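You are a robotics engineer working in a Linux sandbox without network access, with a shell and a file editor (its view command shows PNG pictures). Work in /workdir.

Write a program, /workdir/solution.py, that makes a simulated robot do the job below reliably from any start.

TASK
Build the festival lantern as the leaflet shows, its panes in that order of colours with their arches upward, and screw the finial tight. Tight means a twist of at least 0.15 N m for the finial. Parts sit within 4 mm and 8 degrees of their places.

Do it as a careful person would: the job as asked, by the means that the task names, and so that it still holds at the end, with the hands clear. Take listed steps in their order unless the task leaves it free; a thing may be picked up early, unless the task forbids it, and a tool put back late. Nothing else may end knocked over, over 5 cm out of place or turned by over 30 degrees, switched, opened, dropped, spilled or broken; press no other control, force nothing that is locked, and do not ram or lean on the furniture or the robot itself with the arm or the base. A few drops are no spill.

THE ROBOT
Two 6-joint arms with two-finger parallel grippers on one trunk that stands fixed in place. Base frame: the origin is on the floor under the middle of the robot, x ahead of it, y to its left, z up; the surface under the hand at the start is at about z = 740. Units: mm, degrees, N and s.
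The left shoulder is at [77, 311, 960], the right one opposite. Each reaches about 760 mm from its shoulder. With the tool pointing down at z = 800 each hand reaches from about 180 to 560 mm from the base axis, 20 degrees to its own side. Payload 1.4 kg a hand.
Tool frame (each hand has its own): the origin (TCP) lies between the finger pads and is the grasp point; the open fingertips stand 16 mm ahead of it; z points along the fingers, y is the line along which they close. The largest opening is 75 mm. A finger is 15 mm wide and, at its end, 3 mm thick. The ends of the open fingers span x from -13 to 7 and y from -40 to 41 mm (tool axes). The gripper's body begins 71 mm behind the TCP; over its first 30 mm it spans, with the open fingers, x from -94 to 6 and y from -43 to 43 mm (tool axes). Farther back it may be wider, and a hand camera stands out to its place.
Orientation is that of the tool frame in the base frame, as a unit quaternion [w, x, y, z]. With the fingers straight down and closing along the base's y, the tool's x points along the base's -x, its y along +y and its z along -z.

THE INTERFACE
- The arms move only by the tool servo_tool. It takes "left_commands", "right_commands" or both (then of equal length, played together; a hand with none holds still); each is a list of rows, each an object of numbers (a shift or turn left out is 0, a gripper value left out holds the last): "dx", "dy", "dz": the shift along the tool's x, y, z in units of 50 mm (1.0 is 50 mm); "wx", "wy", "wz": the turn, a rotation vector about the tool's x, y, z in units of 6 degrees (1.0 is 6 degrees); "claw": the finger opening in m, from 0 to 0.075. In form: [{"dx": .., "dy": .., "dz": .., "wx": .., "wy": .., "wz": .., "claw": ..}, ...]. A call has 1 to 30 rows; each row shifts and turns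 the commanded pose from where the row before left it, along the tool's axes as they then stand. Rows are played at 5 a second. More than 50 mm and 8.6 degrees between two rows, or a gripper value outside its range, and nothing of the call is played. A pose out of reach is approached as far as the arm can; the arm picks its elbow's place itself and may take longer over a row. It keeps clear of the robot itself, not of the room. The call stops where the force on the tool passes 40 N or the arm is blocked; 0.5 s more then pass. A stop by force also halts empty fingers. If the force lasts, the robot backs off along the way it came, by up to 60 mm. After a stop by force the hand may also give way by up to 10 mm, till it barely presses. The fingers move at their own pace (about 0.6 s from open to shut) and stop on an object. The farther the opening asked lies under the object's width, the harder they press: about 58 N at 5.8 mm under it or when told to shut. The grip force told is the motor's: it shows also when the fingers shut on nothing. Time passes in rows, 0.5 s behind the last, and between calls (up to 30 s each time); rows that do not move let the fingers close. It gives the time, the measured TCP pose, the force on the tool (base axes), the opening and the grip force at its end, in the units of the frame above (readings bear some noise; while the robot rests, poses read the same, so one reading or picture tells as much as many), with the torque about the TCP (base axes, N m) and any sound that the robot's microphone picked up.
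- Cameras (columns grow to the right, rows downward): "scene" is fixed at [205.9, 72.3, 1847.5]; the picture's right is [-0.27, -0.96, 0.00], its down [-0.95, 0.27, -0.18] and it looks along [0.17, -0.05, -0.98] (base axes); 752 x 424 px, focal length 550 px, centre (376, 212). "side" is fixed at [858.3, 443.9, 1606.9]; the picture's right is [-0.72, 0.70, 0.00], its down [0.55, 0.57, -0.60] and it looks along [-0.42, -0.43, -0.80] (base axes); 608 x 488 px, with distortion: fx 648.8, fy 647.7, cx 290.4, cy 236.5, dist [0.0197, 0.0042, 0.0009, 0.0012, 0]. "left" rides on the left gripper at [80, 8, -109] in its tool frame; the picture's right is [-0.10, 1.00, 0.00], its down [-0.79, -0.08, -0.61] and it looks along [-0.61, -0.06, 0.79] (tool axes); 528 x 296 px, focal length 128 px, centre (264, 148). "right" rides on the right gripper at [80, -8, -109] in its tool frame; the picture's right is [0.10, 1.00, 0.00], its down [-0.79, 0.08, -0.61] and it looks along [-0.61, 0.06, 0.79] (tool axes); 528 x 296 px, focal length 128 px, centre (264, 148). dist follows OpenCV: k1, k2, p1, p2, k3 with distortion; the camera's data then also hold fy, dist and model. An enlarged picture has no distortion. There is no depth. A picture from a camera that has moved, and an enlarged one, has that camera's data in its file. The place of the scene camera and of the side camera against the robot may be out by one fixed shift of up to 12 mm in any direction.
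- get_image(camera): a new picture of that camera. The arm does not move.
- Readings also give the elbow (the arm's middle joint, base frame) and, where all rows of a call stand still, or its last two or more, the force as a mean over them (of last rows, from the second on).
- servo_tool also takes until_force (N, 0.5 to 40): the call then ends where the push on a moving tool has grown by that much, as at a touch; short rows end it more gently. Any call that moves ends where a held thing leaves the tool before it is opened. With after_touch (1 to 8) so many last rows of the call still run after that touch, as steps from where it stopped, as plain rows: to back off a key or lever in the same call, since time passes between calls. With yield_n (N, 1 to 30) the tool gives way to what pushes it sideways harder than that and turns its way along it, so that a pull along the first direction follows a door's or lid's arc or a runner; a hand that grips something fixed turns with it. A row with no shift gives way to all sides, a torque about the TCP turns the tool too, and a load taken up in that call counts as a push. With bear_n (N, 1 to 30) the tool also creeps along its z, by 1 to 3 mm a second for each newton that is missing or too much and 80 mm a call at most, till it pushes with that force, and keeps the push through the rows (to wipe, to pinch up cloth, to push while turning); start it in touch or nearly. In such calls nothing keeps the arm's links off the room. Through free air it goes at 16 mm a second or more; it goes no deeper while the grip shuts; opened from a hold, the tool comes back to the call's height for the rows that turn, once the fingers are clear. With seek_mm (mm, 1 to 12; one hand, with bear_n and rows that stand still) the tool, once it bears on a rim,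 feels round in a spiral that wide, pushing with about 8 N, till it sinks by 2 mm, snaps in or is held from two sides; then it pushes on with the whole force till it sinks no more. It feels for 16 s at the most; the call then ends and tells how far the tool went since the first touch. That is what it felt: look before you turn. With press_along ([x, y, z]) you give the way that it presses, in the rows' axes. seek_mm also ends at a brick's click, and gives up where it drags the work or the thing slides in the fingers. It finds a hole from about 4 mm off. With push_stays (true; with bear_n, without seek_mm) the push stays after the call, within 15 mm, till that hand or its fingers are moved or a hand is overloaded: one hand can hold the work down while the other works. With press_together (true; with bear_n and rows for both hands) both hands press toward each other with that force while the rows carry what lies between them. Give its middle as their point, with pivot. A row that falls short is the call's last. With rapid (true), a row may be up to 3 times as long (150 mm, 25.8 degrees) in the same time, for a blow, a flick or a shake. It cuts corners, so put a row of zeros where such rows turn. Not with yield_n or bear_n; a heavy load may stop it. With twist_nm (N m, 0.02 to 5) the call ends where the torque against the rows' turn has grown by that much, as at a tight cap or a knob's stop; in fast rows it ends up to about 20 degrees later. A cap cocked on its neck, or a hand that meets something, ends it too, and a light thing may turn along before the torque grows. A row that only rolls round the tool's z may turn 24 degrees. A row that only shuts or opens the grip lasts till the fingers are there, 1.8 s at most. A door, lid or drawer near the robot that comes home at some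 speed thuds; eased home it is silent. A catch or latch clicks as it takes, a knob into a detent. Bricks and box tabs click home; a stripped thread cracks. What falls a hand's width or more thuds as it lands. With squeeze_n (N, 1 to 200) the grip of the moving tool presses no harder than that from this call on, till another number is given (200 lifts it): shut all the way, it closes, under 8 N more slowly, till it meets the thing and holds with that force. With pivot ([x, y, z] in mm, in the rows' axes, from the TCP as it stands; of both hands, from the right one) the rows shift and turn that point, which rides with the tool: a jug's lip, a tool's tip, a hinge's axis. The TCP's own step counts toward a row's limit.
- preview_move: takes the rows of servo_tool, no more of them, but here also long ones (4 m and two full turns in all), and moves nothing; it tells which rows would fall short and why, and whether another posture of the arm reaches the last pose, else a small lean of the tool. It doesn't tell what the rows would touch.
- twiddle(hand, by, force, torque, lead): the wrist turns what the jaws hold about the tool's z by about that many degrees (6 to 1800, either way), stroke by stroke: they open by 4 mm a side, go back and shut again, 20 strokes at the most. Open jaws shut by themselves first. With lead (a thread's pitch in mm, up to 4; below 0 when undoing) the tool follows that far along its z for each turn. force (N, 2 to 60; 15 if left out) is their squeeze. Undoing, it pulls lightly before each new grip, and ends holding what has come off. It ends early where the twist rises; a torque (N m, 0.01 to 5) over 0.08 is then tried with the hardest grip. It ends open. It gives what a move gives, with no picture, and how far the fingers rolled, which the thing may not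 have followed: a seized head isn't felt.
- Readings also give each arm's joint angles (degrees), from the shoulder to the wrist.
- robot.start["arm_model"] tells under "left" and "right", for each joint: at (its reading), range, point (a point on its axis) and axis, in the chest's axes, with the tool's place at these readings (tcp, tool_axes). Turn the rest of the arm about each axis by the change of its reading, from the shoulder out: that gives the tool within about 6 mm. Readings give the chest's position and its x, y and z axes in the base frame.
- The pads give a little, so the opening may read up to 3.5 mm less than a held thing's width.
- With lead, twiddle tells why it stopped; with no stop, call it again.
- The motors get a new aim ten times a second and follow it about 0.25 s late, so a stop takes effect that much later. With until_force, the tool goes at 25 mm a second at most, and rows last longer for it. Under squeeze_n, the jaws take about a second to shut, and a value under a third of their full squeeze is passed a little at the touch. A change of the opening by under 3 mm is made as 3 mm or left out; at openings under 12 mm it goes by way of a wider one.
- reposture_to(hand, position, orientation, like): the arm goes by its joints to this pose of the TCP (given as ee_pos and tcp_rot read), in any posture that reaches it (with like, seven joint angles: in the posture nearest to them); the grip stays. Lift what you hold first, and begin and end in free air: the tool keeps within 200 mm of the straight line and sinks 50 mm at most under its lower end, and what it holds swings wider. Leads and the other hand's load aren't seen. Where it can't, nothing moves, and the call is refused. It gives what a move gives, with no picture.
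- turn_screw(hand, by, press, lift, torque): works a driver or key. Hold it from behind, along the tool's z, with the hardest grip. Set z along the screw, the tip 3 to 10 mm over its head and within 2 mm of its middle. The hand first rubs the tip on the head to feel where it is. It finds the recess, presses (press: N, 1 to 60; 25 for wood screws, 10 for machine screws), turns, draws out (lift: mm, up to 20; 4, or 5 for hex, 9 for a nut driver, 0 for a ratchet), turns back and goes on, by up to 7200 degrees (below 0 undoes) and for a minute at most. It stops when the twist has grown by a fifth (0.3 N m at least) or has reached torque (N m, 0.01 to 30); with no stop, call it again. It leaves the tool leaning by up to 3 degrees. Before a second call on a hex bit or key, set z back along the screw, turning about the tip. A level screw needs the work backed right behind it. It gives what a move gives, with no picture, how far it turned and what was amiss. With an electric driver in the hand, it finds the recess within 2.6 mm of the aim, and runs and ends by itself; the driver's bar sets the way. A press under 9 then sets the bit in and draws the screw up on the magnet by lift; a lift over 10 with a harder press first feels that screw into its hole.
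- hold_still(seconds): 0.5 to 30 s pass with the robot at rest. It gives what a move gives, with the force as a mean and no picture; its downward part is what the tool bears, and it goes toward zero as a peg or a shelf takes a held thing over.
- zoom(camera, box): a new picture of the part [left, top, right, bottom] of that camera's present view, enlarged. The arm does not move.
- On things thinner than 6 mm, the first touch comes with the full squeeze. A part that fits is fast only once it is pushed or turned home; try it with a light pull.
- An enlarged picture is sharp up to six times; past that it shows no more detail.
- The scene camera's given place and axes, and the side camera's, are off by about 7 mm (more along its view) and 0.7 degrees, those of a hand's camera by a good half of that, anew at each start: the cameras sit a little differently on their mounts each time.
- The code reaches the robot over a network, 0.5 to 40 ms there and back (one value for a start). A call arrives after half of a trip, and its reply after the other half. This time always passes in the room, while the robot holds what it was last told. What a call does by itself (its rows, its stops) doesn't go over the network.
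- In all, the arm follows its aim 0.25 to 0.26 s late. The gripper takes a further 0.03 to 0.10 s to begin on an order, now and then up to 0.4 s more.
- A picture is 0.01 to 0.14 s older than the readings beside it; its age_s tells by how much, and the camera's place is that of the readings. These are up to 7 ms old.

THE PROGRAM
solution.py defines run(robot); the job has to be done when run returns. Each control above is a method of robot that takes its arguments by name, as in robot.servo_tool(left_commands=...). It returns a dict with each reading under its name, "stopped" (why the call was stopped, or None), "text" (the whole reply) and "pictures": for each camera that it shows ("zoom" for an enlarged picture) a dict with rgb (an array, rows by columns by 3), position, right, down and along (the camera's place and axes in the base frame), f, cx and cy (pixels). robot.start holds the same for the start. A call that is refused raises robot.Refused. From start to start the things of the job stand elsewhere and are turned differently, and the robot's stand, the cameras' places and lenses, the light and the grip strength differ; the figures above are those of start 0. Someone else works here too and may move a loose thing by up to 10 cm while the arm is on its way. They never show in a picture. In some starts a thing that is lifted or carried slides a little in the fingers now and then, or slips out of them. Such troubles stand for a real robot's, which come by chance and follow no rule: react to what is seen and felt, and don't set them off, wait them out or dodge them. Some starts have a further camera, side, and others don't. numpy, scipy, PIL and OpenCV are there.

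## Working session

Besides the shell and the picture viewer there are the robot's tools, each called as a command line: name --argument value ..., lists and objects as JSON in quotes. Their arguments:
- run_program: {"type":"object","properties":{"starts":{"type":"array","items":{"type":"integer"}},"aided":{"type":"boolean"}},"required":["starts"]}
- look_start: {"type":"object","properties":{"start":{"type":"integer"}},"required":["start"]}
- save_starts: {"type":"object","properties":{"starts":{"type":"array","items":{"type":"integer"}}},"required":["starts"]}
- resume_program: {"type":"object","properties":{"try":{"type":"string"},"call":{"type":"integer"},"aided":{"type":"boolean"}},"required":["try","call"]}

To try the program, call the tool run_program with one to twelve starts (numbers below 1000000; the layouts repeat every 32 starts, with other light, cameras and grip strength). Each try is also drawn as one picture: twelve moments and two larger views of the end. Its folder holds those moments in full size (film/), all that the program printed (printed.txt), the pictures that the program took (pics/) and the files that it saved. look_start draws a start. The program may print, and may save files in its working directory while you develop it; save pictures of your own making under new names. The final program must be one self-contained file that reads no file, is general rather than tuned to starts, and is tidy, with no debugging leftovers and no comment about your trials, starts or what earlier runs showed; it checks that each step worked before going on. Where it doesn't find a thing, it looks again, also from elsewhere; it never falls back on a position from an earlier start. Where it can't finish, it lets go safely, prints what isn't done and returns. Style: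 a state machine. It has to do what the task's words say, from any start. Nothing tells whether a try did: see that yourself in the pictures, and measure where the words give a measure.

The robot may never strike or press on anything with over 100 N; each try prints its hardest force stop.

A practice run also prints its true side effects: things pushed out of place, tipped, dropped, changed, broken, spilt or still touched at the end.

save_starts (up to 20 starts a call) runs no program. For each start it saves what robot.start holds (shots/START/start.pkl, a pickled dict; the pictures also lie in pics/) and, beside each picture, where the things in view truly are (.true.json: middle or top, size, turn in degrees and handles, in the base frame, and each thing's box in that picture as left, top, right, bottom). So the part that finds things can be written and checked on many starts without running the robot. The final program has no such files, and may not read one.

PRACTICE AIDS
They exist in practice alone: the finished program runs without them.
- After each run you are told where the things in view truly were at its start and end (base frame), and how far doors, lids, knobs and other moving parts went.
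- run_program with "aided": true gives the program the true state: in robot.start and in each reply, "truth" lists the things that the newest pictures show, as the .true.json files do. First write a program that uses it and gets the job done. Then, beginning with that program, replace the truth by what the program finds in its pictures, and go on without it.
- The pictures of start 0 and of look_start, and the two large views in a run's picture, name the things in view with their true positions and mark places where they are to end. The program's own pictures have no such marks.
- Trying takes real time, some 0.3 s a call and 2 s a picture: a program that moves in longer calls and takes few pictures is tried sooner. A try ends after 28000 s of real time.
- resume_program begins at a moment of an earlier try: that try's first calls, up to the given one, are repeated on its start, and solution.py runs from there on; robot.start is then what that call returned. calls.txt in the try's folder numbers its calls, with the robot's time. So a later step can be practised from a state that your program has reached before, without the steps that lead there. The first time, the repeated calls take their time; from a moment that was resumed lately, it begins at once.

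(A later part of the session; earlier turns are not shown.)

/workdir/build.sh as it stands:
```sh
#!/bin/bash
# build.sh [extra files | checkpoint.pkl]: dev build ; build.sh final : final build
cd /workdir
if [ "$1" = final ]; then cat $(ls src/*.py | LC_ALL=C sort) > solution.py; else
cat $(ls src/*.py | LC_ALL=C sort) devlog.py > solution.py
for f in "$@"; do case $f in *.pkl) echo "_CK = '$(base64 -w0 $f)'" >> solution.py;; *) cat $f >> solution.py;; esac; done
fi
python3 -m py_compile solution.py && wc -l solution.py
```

```bash
cd /workdir && grep "LAB\|SETB\|Error" runs/053_start192/log.txt | cut -c1-200; tail -22 runs/053_start192/log.txt | cut -c1-220
```

```text
[ 104  105.7] LAB ok 5.0 [(-120.0, 0, 818.0)] [(-120.0, 0, 818.0)] [14.2  0.5  0.1]
[ 111  112.9] LAB ok 0.0 [(-121.0, 0, 818.0)] [(-121.0, 0, 818.0)] [ 0.8 -0.8  0.3]
[ 118  119.7] LAB ok 0.0 [(-121.0, 0, 818.0)] [(-121.0, 0, 818.0)] [ 0.4 -0.2  0.3]
[ 128  127.0] LAB ok 0.0 [(-121.0, 0, 819.0)] [(-121.0, 0, 818.0)] [ 0.8 -0.2  0.2]
[ 135  133.6] LAB ok 0.0 [(-121.0, 1, 818.0)] [(-121.0, 0, 818.0)] [ 0.1  0.2 -0.1]
[ 142  140.4] LAB ok 0.0 [(-122.0, 0, 818.0)] [(-122.0, 0, 818.0)] [ 0.3 -0.1  0.2]
[ 153  149.2] LAB BOOM 5.0 [(-122.0, 2, 818.0)] [None] [14.4 -0.5  0.7]
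[ 181  185.7]   FIND find_near True pillar [  65.12 -102.34    7.75] ax[-55.94 -12.41] | est-true [0.38 0.18 0.87] tilt 90 z0.00 perched False moved 0.9 1s
[ 181  185.7] STATE choose pillar sb1 rt245
[ 181  185.7] STATE plan pillar sb1 rt245
[ 181  185.7]    take r at [  65. -102.    8.] tilt48 w7.8 c16.7 q[ 24.  29. 142. -38.  98.  10.] | put r at [ 58. -33.  16.] tilt42 w7.8 c4.6 q[ 10.  51.  75.  46.  48. 104.]
[ 181  185.7] STATE fetch pillar sb1 rt251
[ 182  195.7]    play r n11 claw 23.8  tcp [ -52.04 -128.06   86.27] err [-1.3   0.72 -1.57] 0.51 F [ 1.   0.1 -1.1] M [0.   0.   0.03] gap 25.0 g0.1
[ 184  195.7]  obs32 r tcp [ -53.02 -127.15   86.64] d [ 0.27  1.11 -0.8  -0.18 -0.15 -0.02] sup 593/0.88 0.4s
[ 184  195.7]       pillar [  65.1  -101.6     7.73] ax[-55.85 -12.79] | est-true [0.44 0.57 0.87] tilt 90 moved [ 0.54  0.5  -0.14  0.27 -0.28  0.  ] sup 51/0.86
[ 185  198.0]    play r n6 claw None  tcp [ -51.78 -129.75   46.55] err [-0.91 -0.35 -0.07] 0.49 F [ 0.2  0.7 -0.1] M [-0.03  0.02 -0.02] gap 25.0 g0.1
[ 187  198.0]  obs33 r tcp [ -51.94 -129.78   46.72] d [-0.02  0.02 -0.23  0.01  0.02  0.03] sup 330/0.75 0.3s
[ 187  198.0]       pillar [  64.77 -101.74    7.7 ] ax[-55.9  -12.57] | est-true [0.06 0.63 0.83] tilt 90 moved [-0.07 -0.01  0.36 -0.14  0.17 -0.  ] sup 37/0.83
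[ 188  200.0]    play r n6 claw None  tcp [ -40.08 -125.38   17.21] err [-2.25 -0.3  -0.8 ] 0.50 F [-0.4  0.8  1.4] M [-0.02  0.01 -0.04] gap 25.0 g0.0
[ 190  200.0]  obs34 r tcp [ -40.21 -125.46   16.99] d [ 0.26 -0.06  0.04  0.01  0.05  0.02] sup 217/0.84 0.3s
[ 190  200.0]       pillar [  64.53 -101.61    7.62] ax[-55.84 -12.81] | est-true [-0.13  0.53  0.73] tilt 90 moved [ 0.08  0.18  0.2   0.15 -0.2   0.  ] sup 15/0.41
[ 191  202.8]    play r n6 claw 0 {'squeeze_n': 30.0} tcp [ -40.01 -125.06   17.38] err [-2.06  0.11 -0.4 ] 0.42 F [-0.2 -0.3  0.4] M [0.01 0.01 0.  ] gap 6.7 g49.1
[ 192  203.8]    play r n2 claw None  tcp [ -40.05 -124.16   20.34] err [-1.95  0.61 -1.71] 0.58 F [ 0.4  0.1 -0.4] M [-0.01  0.   -0.02] gap 6.7 g49.3
[ 193  205.3]    play r n5 claw None  tcp [ -39.76 -125.22   37.36] err [-1.53 -0.39 -1.65] 0.62 F [-0.2  0.4  0.2] M [ 0.01 -0.01  0.01] gap 6.7 g48.8
[ 195  205.3]  obs35 r tcp [ -40.12 -125.24   37.08] d [ 0.45  0.05 -0.08 -0.    0.09 -0.01] sup 280/0.70 0.3s
[ 195  205.3]       pillar [  64.21 -101.15   23.89] ax[-55.81 -12.76] | est-true [ 0.58  0.05 -0.96] tilt 90 moved [-3.07 -0.02  0.02 -0.01  2.    0.  ] sup 12/0.68
[ 196  205.3]   FIND find_in_hand False pillar [  64.21 -101.15   23.89] ax[-55.81 -12.76] | est-true [ 0.58  0.05 -0.96] tilt 90 z0.04 perched False moved 0.0 0s
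[ 196  205.3] BUDGET
[ 196  205.3] END cpu 50.918458167
```

```bash
cd /workdir && grep -B3 -A3 "STOPPED" runs/053_start192/log.txt | cut -c1-220; ./build.sh x9.py
```

```text
[ 147  144.2]    play r n6 claw 0 {'squeeze_n': 30} tcp [ 54.52 -33.14  96.12] err [0.41 0.75 0.41] 0.31 F [ 0.8 -0.5  0.8] M [-0.01  0.04  0.01] gap 13.8 g27.9
[ 148  145.1]    play r n2 claw None  tcp [ 54.19 -34.24 101.32] err [-0.53  0.37  0.53] 0.17 F [ 0.1  0.6 -1.2] M [ 0.03 -0.04  0.02] gap 13.8 g28.2
[ 149  146.6]    play r n5 claw None  tcp [ 52.62 -34.83  95.73] err [ 9.84  6.54 15.62] 3.79 F [-1.4 -0.3  7.1] M [-0.02  0.1  -0.01] gap 13.8 g28.6
[ 151  148.1]    STOPPED stopped in row 3 (right hand): the force on the tool passed its limit at 40 N (the readings are from after the stop); the commanded pose is now the measured one
[ 152  149.2]    play r n3 claw 30.4  tcp [ 43.99 -40.61  83.03] err [2.6  1.57 4.18] 1.21 F [ 0.  -1.1  0.6] M [ 0.   -0.02 -0.02] gap 29.8 g0.0
[ 153  149.2] LAB BOOM 5.0 [(-122.0, 2, 818.0)] [None] [14.4 -0.5  0.7]
[ 154  150.7]    play r n5 claw None  tcp [ 32.51 -46.57 110.93] err [ 0.27  0.69 -1.85] 0.29 F [ 0.9  0.6 -0.3] M [-0.05  0.02 -0.01] gap 29.8 g0.0
3007 solution.py
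```

run_program --starts '[193,194,195,196,197,198,199,200,202,203,204,205]' --aided true

```text
start 193: the program ran to its end; ended at 1103 s after 1071 calls; force stops 0; side effects: none; picture: runs/054_start193/film.png
truly, at the start (base frame, mm): lantern pillar middle [365.0, 165.0, 802.0], turned -90.0 degrees; lantern pane middle [365.0, 292.0, 792.0], turned -90.0 degrees; lantern pillar middle [440.0, 165.0, 802.0], turned -90.0 degrees; lantern pane middle [440.0, 372.0, 792.0], turned -90.0 degrees; lantern pillar middle [515.0, 165.0, 802.0], turned -90.0 degrees; lantern pane middle [440.0, 292.0, 792.0], turned -90.0 degrees; lantern pillar middle [365.0, 220.0, 802.0], turned -90.0 degrees; lantern pane middle [515.0, 372.0, 792.0], turned -90.0 degrees; lantern pillar middle [440.0, 220.0, 802.0], turned -90.0 degrees; lantern pane middle [515.0, 292.0, 792.0], turned -90.0 degrees; lantern pillar middle [515.0, 220.0, 802.0], turned -90.0 degrees; lantern pane middle [365.0, 372.0, 792.0], turned -90.0 degrees; candle holder middle [267.0, -12.0, 757.0], turned 91.0 degrees; battery candle middle [245.0, -304.0, 770.0], turned -90.0 degrees; roof ring middle [519.0, -204.0, 755.0], turned 5.0 degrees; lantern dome middle [474.0, -363.0, 794.0], turned -86.0 degrees
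truly, at the end (base frame, mm): lantern pillar middle [479.0, -32.0, 784.0], turned 97.0 degrees; lantern pane middle [365.0, 292.0, 792.0], turned -90.0 degrees; lantern pillar middle [621.0, 66.0, 747.0], turned 151.0 degrees; lantern pane middle [440.0, 372.0, 792.0], turned -90.0 degrees; lantern pillar middle [515.0, 165.0, 802.0], turned -90.0 degrees; lantern pane middle [440.0, 292.0, 792.0], turned -90.0 degrees; lantern pillar middle [151.0, -163.0, 53.0], turned -129.0 degrees; lantern pane middle [515.0, 372.0, 792.0], turned -90.0 degrees; lantern pillar middle [440.0, 220.0, 802.0], turned -90.0 degrees; lantern pane middle [515.0, 292.0, 792.0], turned -90.0 degrees; lantern pillar middle [515.0, 220.0, 802.0], turned -90.0 degrees; lantern pane middle [365.0, 372.0, 792.0], turned -90.0 degrees; candle holder middle [469.0, 16.0, 773.0], turned 5.0 degrees; battery candle middle [469.0, 16.0, 799.0], turned 67.0 degrees; roof ring middle [519.0, -204.0, 755.0], turned 5.0 degrees; lantern dome middle [474.0, -363.0, 794.0], turned -86.0 degrees
Not done: pillar, pillar, pillar

start 194: the program ran to its end; ended at 1965 s after 2006 calls; force stops 0; side effects: none; picture: runs/054_start194/film.png
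truly, at the start (base frame, mm): lantern pillar middle [365.0, 65.0, 802.0], turned -90.0 degrees; lantern pane middle [365.0, 192.0, 792.0], turned -90.0 degrees; lantern pillar middle [440.0, 65.0, 802.0], turned -90.0 degrees; lantern pane middle [440.0, 272.0, 792.0], turned -90.0 degrees; lantern pillar middle [515.0, 65.0, 802.0], turned -90.0 degrees; lantern pane middle [440.0, 192.0, 792.0], turned -90.0 degrees; lantern pillar middle [365.0, 120.0, 802.0], turned -90.0 degrees; lantern pane middle [515.0, 272.0, 792.0], turned -90.0 degrees; lantern pillar middle [440.0, 120.0, 802.0], turned -90.0 degrees; lantern pane middle [515.0, 192.0, 792.0], turned -90.0 degrees; lantern pillar middle [515.0, 120.0, 802.0], turned -90.0 degrees; lantern pane middle [365.0, 272.0, 792.0], turned -90.0 degrees; candle holder middle [329.0, -5.0, 757.0], turned 96.0 degrees; battery candle middle [245.0, -17.0, 770.0], turned -35.0 degrees; roof ring middle [455.0, -347.0, 755.0], turned -90.0 degrees; lantern dome middle [481.0, -522.0, 790.0], turned 106.0 degrees
truly, at the end (base frame, mm): lantern pillar middle [524.0, -116.0, 818.0], turned 12.0 degrees; lantern pane middle [365.0, 192.0, 792.0], turned -90.0 degrees; lantern pillar middle [525.0, -50.0, 818.0], turned -34.0 degrees; lantern pane middle [440.0, 272.0, 792.0], turned -90.0 degrees; lantern pillar middle [515.0, 65.0, 802.0], turned -90.0 degrees; lantern pane middle [440.0, 192.0, 792.0], turned -90.0 degrees; lantern pillar middle [466.0, -148.0, 818.0], turned -117.0 degrees; lantern pane middle [515.0, 272.0, 792.0], turned -90.0 degrees; lantern pillar middle [440.0, 120.0, 802.0], turned -90.0 degrees; lantern pane middle [515.0, 192.0, 792.0], turned -90.0 degrees; lantern pillar middle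 [515.0, 120.0, 802.0], turned -90.0 degrees; lantern pane middle [365.0, 272.0, 792.0], turned -90.0 degrees; candle holder middle [468.0, -82.0, 773.0], turned 67.0 degrees; battery candle middle [468.0, -82.0, 799.0], turned -144.0 degrees; roof ring middle [455.0, -347.0, 755.0], turned -90.0 degrees; lantern dome middle [481.0, -524.0, 790.0], turned 106.0 degrees

start 195: the program ran to its end; ended at 1900 s after 2006 calls; force stops 0; side effects: none; picture: runs/054_start195/film.png
truly, at the start (base frame, mm): lantern pillar middle [465.0, 215.0, 802.0], turned -90.0 degrees; lantern pane middle [465.0, 342.0, 792.0], turned -90.0 degrees; lantern pillar middle [540.0, 215.0, 802.0], turned -90.0 degrees; lantern pane middle [540.0, 422.0, 792.0], turned -90.0 degrees; lantern pillar middle [615.0, 215.0, 802.0], turned -90.0 degrees; lantern pane middle [540.0, 342.0, 792.0], turned -90.0 degrees; lantern pillar middle [465.0, 270.0, 802.0], turned -90.0 degrees; lantern pane middle [615.0, 422.0, 792.0], turned -90.0 degrees; lantern pillar middle [540.0, 270.0, 802.0], turned -90.0 degrees; lantern pane middle [615.0, 342.0, 792.0], turned -90.0 degrees; lantern pillar middle [615.0, 270.0, 802.0], turned -90.0 degrees; lantern pane middle [465.0, 422.0, 792.0], turned -90.0 degrees; candle holder middle [434.0, 47.0, 757.0], turned 87.0 degrees; battery candle middle [351.0, -155.0, 771.0], turned 16.0 degrees; roof ring middle [517.0, -179.0, 755.0], turned -14.0 degrees; lantern dome middle [454.0, -382.0, 790.0], turned 48.0 degrees
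truly, at the end (base frame, mm): lantern pillar middle [624.0, 34.0, 818.0], turned 83.0 degrees; lantern pane middle [465.0, 342.0, 792.0], turned -90.0 degrees; lantern pillar middle [626.0, 100.0, 818.0], turned -50.0 degrees; lantern pane middle [540.0, 422.0, 792.0], turned -90.0 degrees; lantern pillar middle [715.0, 74.0, 762.0], turned 76.0 degrees; lantern pane middle [540.0, 342.0, 792.0], turned -90.0 degrees; lantern pillar middle [566.0, 2.0, 818.0], turned -52.0 degrees; lantern pane middle [615.0, 422.0, 792.0], turned -90.0 degrees; lantern pillar middle [728.0, 90.0, 747.0], turned 154.0 degrees; lantern pane middle [615.0, 342.0, 792.0], turned -90.0 degrees; lantern pillar middle [615.0, 270.0, 802.0], turned -90.0 degrees; lantern pane middle [465.0, 422.0, 792.0], turned -90.0 degrees; candle holder middle [568.0, 68.0, 773.0], turned 117.0 degrees; battery candle middle [568.0, 69.0, 799.0], turned 63.0 degrees; roof ring middle [517.0, -182.0, 755.0], turned -14.0 degrees; lantern dome middle [454.0, -383.0, 789.0], turned 47.0 degrees

start 196: the program ran to its end; ended at 1838 s after 2002 calls; force stops 0; side effects: none; picture: runs/054_start196/film.png
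truly, at the start (base frame, mm): lantern pillar middle [365.0, 115.0, 802.0], turned -90.0 degrees; lantern pane middle [365.0, 242.0, 792.0], turned -90.0 degrees; lantern pillar middle [440.0, 115.0, 802.0], turned -90.0 degrees; lantern pane middle [440.0, 322.0, 792.0], turned -90.0 degrees; lantern pillar middle [515.0, 115.0, 802.0], turned -90.0 degrees; lantern pane middle [440.0, 242.0, 792.0], turned -90.0 degrees; lantern pillar middle [365.0, 170.0, 802.0], turned -90.0 degrees; lantern pane middle [515.0, 322.0, 792.0], turned -90.0 degrees; lantern pillar middle [440.0, 170.0, 802.0], turned -90.0 degrees; lantern pane middle [515.0, 242.0, 792.0], turned -90.0 degrees; lantern pillar middle [515.0, 170.0, 802.0], turned -90.0 degrees; lantern pane middle [365.0, 322.0, 792.0], turned -90.0 degrees; candle holder middle [339.0, 14.0, 757.0], turned 61.0 degrees; battery candle middle [344.0, -77.0, 775.0], turned 105.0 degrees; roof ring middle [520.0, -244.0, 755.0], turned 17.0 degrees; lantern dome middle [431.0, -427.0, 794.0], turned -45.0 degrees
truly, at the end (base frame, mm): lantern pillar middle [524.0, -62.0, 818.0], turned -120.0 degrees; lantern pane middle [365.0, 242.0, 792.0], turned -90.0 degrees; lantern pillar middle [524.0, 4.0, 818.0], turned -111.0 degrees; lantern pane middle [440.0, 322.0, 792.0], turned -90.0 degrees; lantern pillar middle [515.0, 115.0, 802.0], turned -90.0 degrees; lantern pane middle [440.0, 242.0, 792.0], turned -90.0 degrees; lantern pillar middle [468.0, -95.0, 818.0], turned -122.0 degrees; lantern pane middle [515.0, 322.0, 792.0], turned -90.0 degrees; lantern pillar middle [440.0, 170.0, 802.0], turned -90.0 degrees; lantern pane middle [515.0, 242.0, 792.0], turned -90.0 degrees; lantern pillar middle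 [515.0, 170.0, 802.0], turned -90.0 degrees; lantern pane middle [365.0, 322.0, 792.0], turned -90.0 degrees; candle holder middle [467.0, -29.0, 773.0], turned -13.0 degrees; battery candle middle [467.0, -29.0, 799.0], turned -157.0 degrees; roof ring middle [521.0, -244.0, 755.0], turned 17.0 degrees; lantern dome middle [432.0, -427.0, 794.0], turned -45.0 degrees

start 197: the program ran to its end; ended at 1814 s after 2007 calls; force stops 0; side effects: none; picture: runs/054_start197/film.png
truly, at the start (base frame, mm): lantern pillar middle [365.0, 165.0, 802.0], turned -90.0 degrees; lantern pane middle [365.0, 292.0, 792.0], turned -90.0 degrees; lantern pillar middle [440.0, 165.0, 802.0], turned -90.0 degrees; lantern pane middle [440.0, 372.0, 792.0], turned -90.0 degrees; lantern pillar middle [515.0, 165.0, 802.0], turned -90.0 degrees; lantern pane middle [440.0, 292.0, 792.0], turned -90.0 degrees; lantern pillar middle [365.0, 220.0, 802.0], turned -90.0 degrees; lantern pane middle [515.0, 372.0, 792.0], turned -90.0 degrees; lantern pillar middle [440.0, 220.0, 802.0], turned -90.0 degrees; lantern pane middle [515.0, 292.0, 792.0], turned -90.0 degrees; lantern pillar middle [515.0, 220.0, 802.0], turned -90.0 degrees; lantern pane middle [365.0, 372.0, 792.0], turned -90.0 degrees; candle holder middle [267.0, 27.0, 757.0], turned 140.0 degrees; battery candle middle [440.0, -426.0, 766.0], turned -103.0 degrees; roof ring middle [331.0, -213.0, 755.0], turned 163.0 degrees; lantern dome middle [524.0, -290.0, 794.0], turned -109.0 degrees
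truly, at the end (base frame, mm): lantern pillar middle [524.0, -12.0, 818.0], turned -120.0 degrees; lantern pane middle [365.0, 292.0, 792.0], turned -90.0 degrees; lantern pillar middle [523.0, 53.0, 818.0], turned -111.0 degrees; lantern pane middle [440.0, 372.0, 792.0], turned -90.0 degrees; lantern pillar middle [515.0, 165.0, 802.0], turned -90.0 degrees; lantern pane middle [440.0, 292.0, 792.0], turned -90.0 degrees; lantern pillar middle [467.0, -46.0, 818.0], turned -122.0 degrees; lantern pane middle [515.0, 372.0, 792.0], turned -90.0 degrees; lantern pillar middle [440.0, 220.0, 802.0], turned -90.0 degrees; lantern pane middle [515.0, 292.0, 792.0], turned -90.0 degrees; lantern pillar middle [515.0, 220.0, 802.0], turned -90.0 degrees; lantern pane middle [365.0, 372.0, 792.0], turned -90.0 degrees; candle holder middle [466.0, 20.0, 773.0], turned 11.0 degrees; battery candle middle [466.0, 20.0, 799.0], turned -35.0 degrees; roof ring middle [331.0, -213.0, 755.0], turned 163.0 degrees; lantern dome middle [524.0, -290.0, 794.0], turned -109.0 degrees

start 198: the program ran to its end; ended at 1796 s after 2005 calls; force stops 0; side effects: none; picture: runs/054_start198/film.png
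truly, at the start (base frame, mm): lantern pillar middle [415.0, 165.0, 802.0], turned -90.0 degrees; lantern pane middle [415.0, 292.0, 792.0], turned -90.0 degrees; lantern pillar middle [490.0, 165.0, 802.0], turned -90.0 degrees; lantern pane middle [490.0, 372.0, 792.0], turned -90.0 degrees; lantern pillar middle [565.0, 165.0, 802.0], turned -90.0 degrees; lantern pane middle [490.0, 292.0, 792.0], turned -90.0 degrees; lantern pillar middle [415.0, 220.0, 802.0], turned -90.0 degrees; lantern pane middle [565.0, 372.0, 792.0], turned -90.0 degrees; lantern pillar middle [490.0, 220.0, 802.0], turned -90.0 degrees; lantern pane middle [565.0, 292.0, 792.0], turned -90.0 degrees; lantern pillar middle [565.0, 220.0, 802.0], turned -90.0 degrees; lantern pane middle [415.0, 372.0, 792.0], turned -90.0 degrees; candle holder middle [305.0, 78.0, 754.0], turned -59.0 degrees; battery candle middle [376.0, -472.0, 766.0], turned -148.0 degrees; roof ring middle [556.0, -171.0, 755.0], turned 170.0 degrees; lantern dome middle [593.0, -415.0, 791.0], turned -159.0 degrees
truly, at the end (base frame, mm): lantern pillar middle [572.0, -12.0, 818.0], turned -120.0 degrees; lantern pane middle [415.0, 292.0, 792.0], turned -90.0 degrees; lantern pillar middle [515.0, -45.0, 818.0], turned -121.0 degrees; lantern pane middle [490.0, 372.0, 792.0], turned -90.0 degrees; lantern pillar middle [565.0, 165.0, 802.0], turned -90.0 degrees; lantern pane middle [490.0, 292.0, 792.0], turned -90.0 degrees; lantern pillar middle [573.0, 53.0, 818.0], turned -120.0 degrees; lantern pane middle [565.0, 372.0, 792.0], turned -90.0 degrees; lantern pillar middle [490.0, 220.0, 802.0], turned -90.0 degrees; lantern pane middle [565.0, 292.0, 792.0], turned -90.0 degrees; lantern pillar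 middle [565.0, 220.0, 802.0], turned -90.0 degrees; lantern pane middle [415.0, 372.0, 792.0], turned -90.0 degrees; candle holder middle [516.0, 21.0, 773.0], turned -154.0 degrees; battery candle middle [516.0, 22.0, 799.0], turned -74.0 degrees; roof ring middle [557.0, -171.0, 755.0], turned 170.0 degrees; lantern dome middle [594.0, -418.0, 791.0], turned -159.0 degrees

start 199: the program ran to its end; ended at 1894 s after 2006 calls; force stops 0; side effects: none; picture: runs/054_start199/film.png
truly, at the start (base frame, mm): lantern pillar middle [415.0, 65.0, 802.0], turned -90.0 degrees; lantern pane middle [415.0, 192.0, 792.0], turned -90.0 degrees; lantern pillar middle [490.0, 65.0, 802.0], turned -90.0 degrees; lantern pane middle [490.0, 272.0, 792.0], turned -90.0 degrees; lantern pillar middle [565.0, 65.0, 802.0], turned -90.0 degrees; lantern pane middle [490.0, 192.0, 792.0], turned -90.0 degrees; lantern pillar middle [415.0, 120.0, 802.0], turned -90.0 degrees; lantern pane middle [565.0, 272.0, 792.0], turned -90.0 degrees; lantern pillar middle [490.0, 120.0, 802.0], turned -90.0 degrees; lantern pane middle [565.0, 192.0, 792.0], turned -90.0 degrees; lantern pillar middle [565.0, 120.0, 802.0], turned -90.0 degrees; lantern pane middle [415.0, 272.0, 792.0], turned -90.0 degrees; candle holder middle [504.0, -482.0, 757.0], turned 40.0 degrees; battery candle middle [325.0, -13.0, 775.0], turned -143.0 degrees; roof ring middle [514.0, -318.0, 755.0], turned 90.0 degrees; lantern dome middle [633.0, -473.0, 794.0], turned 87.0 degrees
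truly, at the end (base frame, mm): lantern pillar middle [574.0, -110.0, 818.0], turned -128.0 degrees; lantern pane middle [415.0, 192.0, 792.0], turned -90.0 degrees; lantern pillar middle [573.0, -44.0, 818.0], turned -96.0 degrees; lantern pane middle [490.0, 272.0, 792.0], turned -90.0 degrees; lantern pillar middle [565.0, 65.0, 802.0], turned -90.0 degrees; lantern pane middle [490.0, 192.0, 792.0], turned -90.0 degrees; lantern pillar middle [517.0, -144.0, 818.0], turned -130.0 degrees; lantern pane middle [565.0, 272.0, 792.0], turned -90.0 degrees; lantern pillar middle [490.0, 120.0, 802.0], turned -90.0 degrees; lantern pane middle [565.0, 192.0, 792.0], turned -90.0 degrees; lantern pillar middle [565.0, 120.0, 802.0], turned -90.0 degrees; lantern pane middle [415.0, 272.0, 792.0], turned -90.0 degrees; candle holder middle [516.0, -78.0, 773.0], turned -55.0 degrees; battery candle middle [516.0, -78.0, 799.0], turned -146.0 degrees; roof ring middle [514.0, -318.0, 755.0], turned 90.0 degrees; lantern dome middle [633.0, -473.0, 794.0], turned 87.0 degrees

start 200: the program ran to its end; ended at 2032 s after 2005 calls; force stops 0; side effects: none; picture: runs/054_start200/film.png
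truly, at the start (base frame, mm): lantern pillar middle [365.0, 65.0, 802.0], turned -90.0 degrees; lantern pane middle [365.0, 192.0, 792.0], turned -90.0 degrees; lantern pillar middle [440.0, 65.0, 802.0], turned -90.0 degrees; lantern pane middle [440.0, 272.0, 792.0], turned -90.0 degrees; lantern pillar middle [515.0, 65.0, 802.0], turned -90.0 degrees; lantern pane middle [440.0, 192.0, 792.0], turned -90.0 degrees; lantern pillar middle [365.0, 120.0, 802.0], turned -90.0 degrees; lantern pane middle [515.0, 272.0, 792.0], turned -90.0 degrees; lantern pillar middle [440.0, 120.0, 802.0], turned -90.0 degrees; lantern pane middle [515.0, 192.0, 792.0], turned -90.0 degrees; lantern pillar middle [515.0, 120.0, 802.0], turned -90.0 degrees; lantern pane middle [365.0, 272.0, 792.0], turned -90.0 degrees; candle holder middle [258.0, -29.0, 755.0], turned 122.0 degrees; battery candle middle [287.0, -147.0, 775.0], turned 168.0 degrees; roof ring middle [480.0, -280.0, 755.0], turned -90.0 degrees; lantern dome middle [314.0, -394.0, 794.0], turned 98.0 degrees
truly, at the end (base frame, mm): lantern pillar middle [617.0, -142.0, 747.0], turned 25.0 degrees; lantern pane middle [365.0, 192.0, 792.0], turned -90.0 degrees; lantern pillar middle [529.0, -112.0, 818.0], turned 139.0 degrees; lantern pane middle [440.0, 272.0, 792.0], turned -90.0 degrees; lantern pillar middle [515.0, 65.0, 802.0], turned -90.0 degrees; lantern pane middle [440.0, 192.0, 792.0], turned -90.0 degrees; lantern pillar middle [472.0, -147.0, 818.0], turned 37.0 degrees; lantern pane middle [515.0, 272.0, 792.0], turned -90.0 degrees; lantern pillar middle [526.0, -46.0, 818.0], turned -119.0 degrees; lantern pane middle [515.0, 192.0, 792.0], turned -90.0 degrees; lantern pillar middle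 [515.0, 120.0, 802.0], turned -90.0 degrees; lantern pane middle [365.0, 272.0, 792.0], turned -90.0 degrees; candle holder middle [471.0, -81.0, 773.0], turned -19.0 degrees; battery candle middle [471.0, -82.0, 799.0], turned 75.0 degrees; roof ring middle [481.0, -281.0, 755.0], turned -90.0 degrees; lantern dome middle [314.0, -394.0, 794.0], turned 98.0 degrees

start 202: the program ran to its end; ended at 1899 s after 2002 calls; force stops 0; side effects: none; picture: runs/054_start202/film.png
truly, at the start (base frame, mm): lantern pillar middle [365.0, 115.0, 802.0], turned -90.0 degrees; lantern pane middle [365.0, 242.0, 792.0], turned -90.0 degrees; lantern pillar middle [440.0, 115.0, 802.0], turned -90.0 degrees; lantern pane middle [440.0, 322.0, 792.0], turned -90.0 degrees; lantern pillar middle [515.0, 115.0, 802.0], turned -90.0 degrees; lantern pane middle [440.0, 242.0, 792.0], turned -90.0 degrees; lantern pillar middle [365.0, 170.0, 802.0], turned -90.0 degrees; lantern pane middle [515.0, 322.0, 792.0], turned -90.0 degrees; lantern pillar middle [440.0, 170.0, 802.0], turned -90.0 degrees; lantern pane middle [515.0, 242.0, 792.0], turned -90.0 degrees; lantern pillar middle [515.0, 170.0, 802.0], turned -90.0 degrees; lantern pane middle [365.0, 322.0, 792.0], turned -90.0 degrees; candle holder middle [306.0, 84.0, 757.0], turned 64.0 degrees; battery candle middle [295.0, -74.0, 775.0], turned 139.0 degrees; roof ring middle [480.0, -230.0, 755.0], turned -90.0 degrees; lantern dome middle [600.0, -399.0, 792.0], turned 149.0 degrees
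truly, at the end (base frame, mm): lantern pillar middle [529.0, -59.0, 818.0], turned -33.0 degrees; lantern pane middle [365.0, 242.0, 792.0], turned -90.0 degrees; lantern pillar middle [528.0, 8.0, 818.0], turned -128.0 degrees; lantern pane middle [440.0, 322.0, 792.0], turned -90.0 degrees; lantern pillar middle [515.0, 115.0, 802.0], turned -90.0 degrees; lantern pane middle [440.0, 242.0, 792.0], turned -90.0 degrees; lantern pillar middle [659.0, -147.0, 748.0], turned 178.0 degrees; lantern pane middle [515.0, 322.0, 792.0], turned -90.0 degrees; lantern pillar middle [472.0, -93.0, 818.0], turned -119.0 degrees; lantern pane middle [515.0, 242.0, 792.0], turned -90.0 degrees; lantern pillar middle [515.0, 170.0, 802.0], turned -90.0 degrees; lantern pane middle [365.0, 322.0, 792.0], turned -90.0 degrees; candle holder middle [470.0, -26.0, 773.0], turned 15.0 degrees; battery candle middle [471.0, -26.0, 799.0], turned -120.0 degrees; roof ring middle [480.0, -230.0, 755.0], turned -90.0 degrees; lantern dome middle [603.0, -399.0, 792.0], turned 148.0 degrees

start 203: the program ran to its end; ended at 1922 s after 2007 calls; force stops 0; side effects: none; picture: runs/054_start203/film.png
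truly, at the start (base frame, mm): lantern pillar middle [415.0, 165.0, 802.0], turned -90.0 degrees; lantern pane middle [415.0, 292.0, 792.0], turned -90.0 degrees; lantern pillar middle [490.0, 165.0, 802.0], turned -90.0 degrees; lantern pane middle [490.0, 372.0, 792.0], turned -90.0 degrees; lantern pillar middle [565.0, 165.0, 802.0], turned -90.0 degrees; lantern pane middle [490.0, 292.0, 792.0], turned -90.0 degrees; lantern pillar middle [415.0, 220.0, 802.0], turned -90.0 degrees; lantern pane middle [565.0, 372.0, 792.0], turned -90.0 degrees; lantern pillar middle [490.0, 220.0, 802.0], turned -90.0 degrees; lantern pane middle [565.0, 292.0, 792.0], turned -90.0 degrees; lantern pillar middle [565.0, 220.0, 802.0], turned -90.0 degrees; lantern pane middle [415.0, 372.0, 792.0], turned -90.0 degrees; candle holder middle [304.0, -38.0, 754.0], turned -35.0 degrees; battery candle middle [385.0, -404.0, 771.0], turned 54.0 degrees; roof ring middle [569.0, -205.0, 755.0], turned -70.0 degrees; lantern dome middle [622.0, -410.0, 791.0], turned 9.0 degrees
truly, at the end (base frame, mm): lantern pillar middle [672.0, -193.0, 748.0], turned -164.0 degrees; lantern pane middle [415.0, 292.0, 792.0], turned -90.0 degrees; lantern pillar middle [586.0, -16.0, 818.0], turned -37.0 degrees; lantern pane middle [490.0, 372.0, 792.0], turned -90.0 degrees; lantern pillar middle [663.0, 2.0, 748.0], turned 11.0 degrees; lantern pane middle [490.0, 292.0, 792.0], turned -90.0 degrees; lantern pillar middle [527.0, -45.0, 818.0], turned 172.0 degrees; lantern pane middle [565.0, 372.0, 792.0], turned -90.0 degrees; lantern pillar middle [690.0, 28.0, 748.0], turned -170.0 degrees; lantern pane middle [565.0, 292.0, 792.0], turned -90.0 degrees; lantern pillar middle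 [590.0, 49.0, 818.0], turned -123.0 degrees; lantern pane middle [415.0, 372.0, 792.0], turned -90.0 degrees; candle holder middle [531.0, 21.0, 773.0], turned 162.0 degrees; battery candle middle [531.0, 21.0, 799.0], turned 147.0 degrees; roof ring middle [568.0, -205.0, 755.0], turned -71.0 degrees; lantern dome middle [622.0, -412.0, 791.0], turned 9.0 degrees

start 204: the program ran to its end; ended at 1760 s after 2003 calls; force stops 1, the hardest at 40 N; side effects: none; picture: runs/054_start204/film.png
truly, at the start (base frame, mm): lantern pillar middle [465.0, 215.0, 802.0], turned -90.0 degrees; lantern pane middle [465.0, 342.0, 792.0], turned -90.0 degrees; lantern pillar middle [540.0, 215.0, 802.0], turned -90.0 degrees; lantern pane middle [540.0, 422.0, 792.0], turned -90.0 degrees; lantern pillar middle [615.0, 215.0, 802.0], turned -90.0 degrees; lantern pane middle [540.0, 342.0, 792.0], turned -90.0 degrees; lantern pillar middle [465.0, 270.0, 802.0], turned -90.0 degrees; lantern pane middle [615.0, 422.0, 792.0], turned -90.0 degrees; lantern pillar middle [540.0, 270.0, 802.0], turned -90.0 degrees; lantern pane middle [615.0, 342.0, 792.0], turned -90.0 degrees; lantern pillar middle [615.0, 270.0, 802.0], turned -90.0 degrees; lantern pane middle [465.0, 422.0, 792.0], turned -90.0 degrees; candle holder middle [401.0, 178.0, 757.0], turned 155.0 degrees; battery candle middle [341.0, -10.0, 766.0], turned -133.0 degrees; roof ring middle [621.0, -139.0, 755.0], turned 7.0 degrees; lantern dome middle [678.0, -339.0, 794.0], turned 132.0 degrees
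truly, at the end (base frame, mm): lantern pillar middle [745.0, -105.0, 748.0], turned -143.0 degrees; lantern pane middle [465.0, 342.0, 792.0], turned -90.0 degrees; lantern pillar middle [577.0, -56.0, 757.0], turned -91.0 degrees; lantern pane middle [540.0, 422.0, 792.0], turned -90.0 degrees; lantern pillar middle [615.0, 215.0, 802.0], turned -90.0 degrees; lantern pane middle [540.0, 342.0, 792.0], turned -90.0 degrees; lantern pillar middle [689.0, 128.0, 756.0], turned 114.0 degrees; lantern pane middle [615.0, 422.0, 792.0], turned -90.0 degrees; lantern pillar middle [540.0, 270.0, 802.0], turned -90.0 degrees; lantern pane middle [615.0, 342.0, 792.0], turned -90.0 degrees; lantern pillar middle [615.0, 270.0, 802.0], turned -90.0 degrees; lantern pane middle [465.0, 422.0, 792.0], turned -90.0 degrees; candle holder middle [578.0, 65.0, 773.0], turned -152.0 degrees; battery candle middle [578.0, 66.0, 799.0], turned -87.0 degrees; roof ring middle [621.0, -139.0, 755.0], turned 7.0 degrees; lantern dome middle [678.0, -339.0, 794.0], turned 132.0 degrees

start 205: the program ran to its end; ended at 672 s after 638 calls; force stops 0; side effects: none; picture: runs/054_start205/film.png
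truly, at the start (base frame, mm): lantern pillar middle [365.0, 165.0, 802.0], turned -90.0 degrees; lantern pane middle [365.0, 292.0, 792.0], turned -90.0 degrees; lantern pillar middle [440.0, 165.0, 802.0], turned -90.0 degrees; lantern pane middle [440.0, 372.0, 792.0], turned -90.0 degrees; lantern pillar middle [515.0, 165.0, 802.0], turned -90.0 degrees; lantern pane middle [440.0, 292.0, 792.0], turned -90.0 degrees; lantern pillar middle [365.0, 220.0, 802.0], turned -90.0 degrees; lantern pane middle [515.0, 372.0, 792.0], turned -90.0 degrees; lantern pillar middle [440.0, 220.0, 802.0], turned -90.0 degrees; lantern pane middle [515.0, 292.0, 792.0], turned -90.0 degrees; lantern pillar middle [515.0, 220.0, 802.0], turned -90.0 degrees; lantern pane middle [365.0, 372.0, 792.0], turned -90.0 degrees; candle holder middle [306.0, -91.0, 757.0], turned -54.0 degrees; battery candle middle [370.0, -174.0, 775.0], turned 104.0 degrees; roof ring middle [480.0, -180.0, 755.0], turned -90.0 degrees; lantern dome middle [491.0, -352.0, 794.0], turned -49.0 degrees
truly, at the end (base frame, mm): lantern pillar middle [333.0, -538.0, 747.0], turned 0.0 degrees; lantern pane middle [365.0, 292.0, 792.0], turned -90.0 degrees; lantern pillar middle [652.0, 62.0, 748.0], turned -6.0 degrees; lantern pane middle [440.0, 372.0, 792.0], turned -90.0 degrees; lantern pillar middle [515.0, 165.0, 802.0], turned -90.0 degrees; lantern pane middle [440.0, 292.0, 792.0], turned -90.0 degrees; lantern pillar middle [521.0, -5.0, 818.0], turned -103.0 degrees; lantern pane middle [515.0, 372.0, 792.0], turned -90.0 degrees; lantern pillar middle [440.0, 220.0, 802.0], turned -90.0 degrees; lantern pane middle [515.0, 292.0, 792.0], turned -90.0 degrees; lantern pillar middle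 [515.0, 220.0, 802.0], turned -90.0 degrees; lantern pane middle [365.0, 372.0, 792.0], turned -90.0 degrees; candle holder middle [462.0, 25.0, 773.0], turned 58.0 degrees; battery candle middle [462.0, 25.0, 799.0], turned 138.0 degrees; roof ring middle [480.0, -180.0, 755.0], turned -90.0 degrees; lantern dome middle [491.0, -352.0, 794.0], turned -48.0 degrees
Not done: pillar, pillar
```

```bash
cd /workdir && ls runs | tail -15 && cat x9.py && wc -l src/*.py
```

```text
052_start521
052_start553
053_start192
054_start193
054_start194
054_start195
054_start196
054_start197
054_start198
054_start199
054_start200
054_start202
054_start203
054_start204
054_start205
# dev only: pillar releases again and again
_L = dict(rng=np.random.default_rng(0), n=0, rows=[])
_choose0 = Job.choose
def _ps(job): return [s for s in job.steps if s.name == 'pillar']
def _pil(job):
    job.robot.get_image(camera=job.arm.side)
    t = _TRUTH[0]; t = t['things'] if isinstance(t, dict) else t or []
    out = []
    for s in _ps(job):
        c = [x for x in t if 'pillar' in x['name'] and norm((np.array(x['centre']) - job.O - carry(s.spot.world, 53 * UP))) < 7]
        out.append((c[0]['yaw'], c[0]['tilt'], c[0]['centre'][2]) if c else None)
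    return out
def _cycles(self):
    arm, put, rng = self.arm, self.put, _L['rng']; step = next(s for s in self.steps if s.spot is put.spot); part = self.part = step.part; self.step = step
    k = _ps(self).index(step); self.take = put
    hold = put.offset @ put.grip.T
    for c in range(1000):
        if _N[0] > _BUDGET[0]: return State.END
        W = lambda: pose(put.spot.world[:3, 3]) @ pose(rotation=put.spot.world[:3, :3]) @ hold
        arm.glide(W())
        if c % 3 == 0:
            for _ in range(3):
                self.observe(arm, part.centre, part.radius + 20, wobble=2)
                off = to_step(inverse(W()) @ arm.tool.T)
                if abs(off[1]) < 0.8 and norm(off[:3]) < 1.8: break
                arm.glide(W())
        arm.shut(30)
        push = float(rng.choice([0, 2, 5]))
        if arm.grips(14.4):
            arm.glide(shifted(W(), 4 * UP), 4, False)
            arm.glide(shifted(W(), -0.7 * UP), 4, False, push)
        a = _pil(self); r0, F0, R = arm.read, arm.force, arm.tool.T[:3, :3]
        if not all(a) or max(x[1] for x in a) > 5:
            log('LAB boom at shut', a); arm.open(30.4); break
        arm.open(30.4); jump = (arm.read - r0)[:3, 3] @ R
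        b = _pil(self)
        boom = not all(b) or max(x[1] for x in b) > 5
        row = dict(n=_L['n'], k=k, push=push, a=a, b=b, jump=jump, F0=F0, F1=arm.force, boom=boom, tilt=angle_between(R[:, 2], -UP)); _L['n'] += 1; _L['rows'].append(row)
        log('LAB', 'BOOM' if boom else 'ok', push, a, b, jump.round(1)); _pickle.dump(_L['rows'], open('rows.pkl', 'wb'))
        if boom: break
    arm.withdraw(put.back)
    self.setbacks = 0; self.take_stock(self.observe(arm, part.centre, 80, wobble=3)[0][0])
    if part not in self.doubtful: self.doubtful.append(part)
    self.put = None
    return State.CHOOSE
def _lab_choose(self):
    if not self.doubtful and all(s.part for s in self.steps):
        if self.put is None or not any(s.spot is self.put.spot for s in _ps(self)) or self.put.grip.width != 14.4 or self.put.arm is not self.arm:
            step = self.step = self.steps[-1]; self.part = step.part
            planner = Planner(self.room, self.arms, self.part); _, self.take, self.put = planner.link(planner.takes(self.source(self.part)), step.spot)
            return State.FETCH if self.take else State.END
        return _cycles(self)
    return _choose0(self)
Job.choose = _lab_choose
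def experiment(job):
    _L['rng'] = np.random.default_rng(int(abs(job.robot.start['left_ee_pos'][0] * 10 + job.robot.start['left_ft_force'][0] * 1000))); _BUDGET[0] = 2000
    job.survey()
    job.steps = job.steps[:5]
    job.run(State.CHOOSE)
    22 src/a_head.py
   120 src/b2_colours.py
   118 src/b_geom.py
   154 src/c_solids.py
   201 src/d_vision.py
    84 src/e_kit.py
    56 src/f_linkage.py
   428 src/g_find.py
   276 src/h_arm.py
    83 src/i_room.py
   441 src/j_plan.py
   818 src/k_job.py
  2801 total
```

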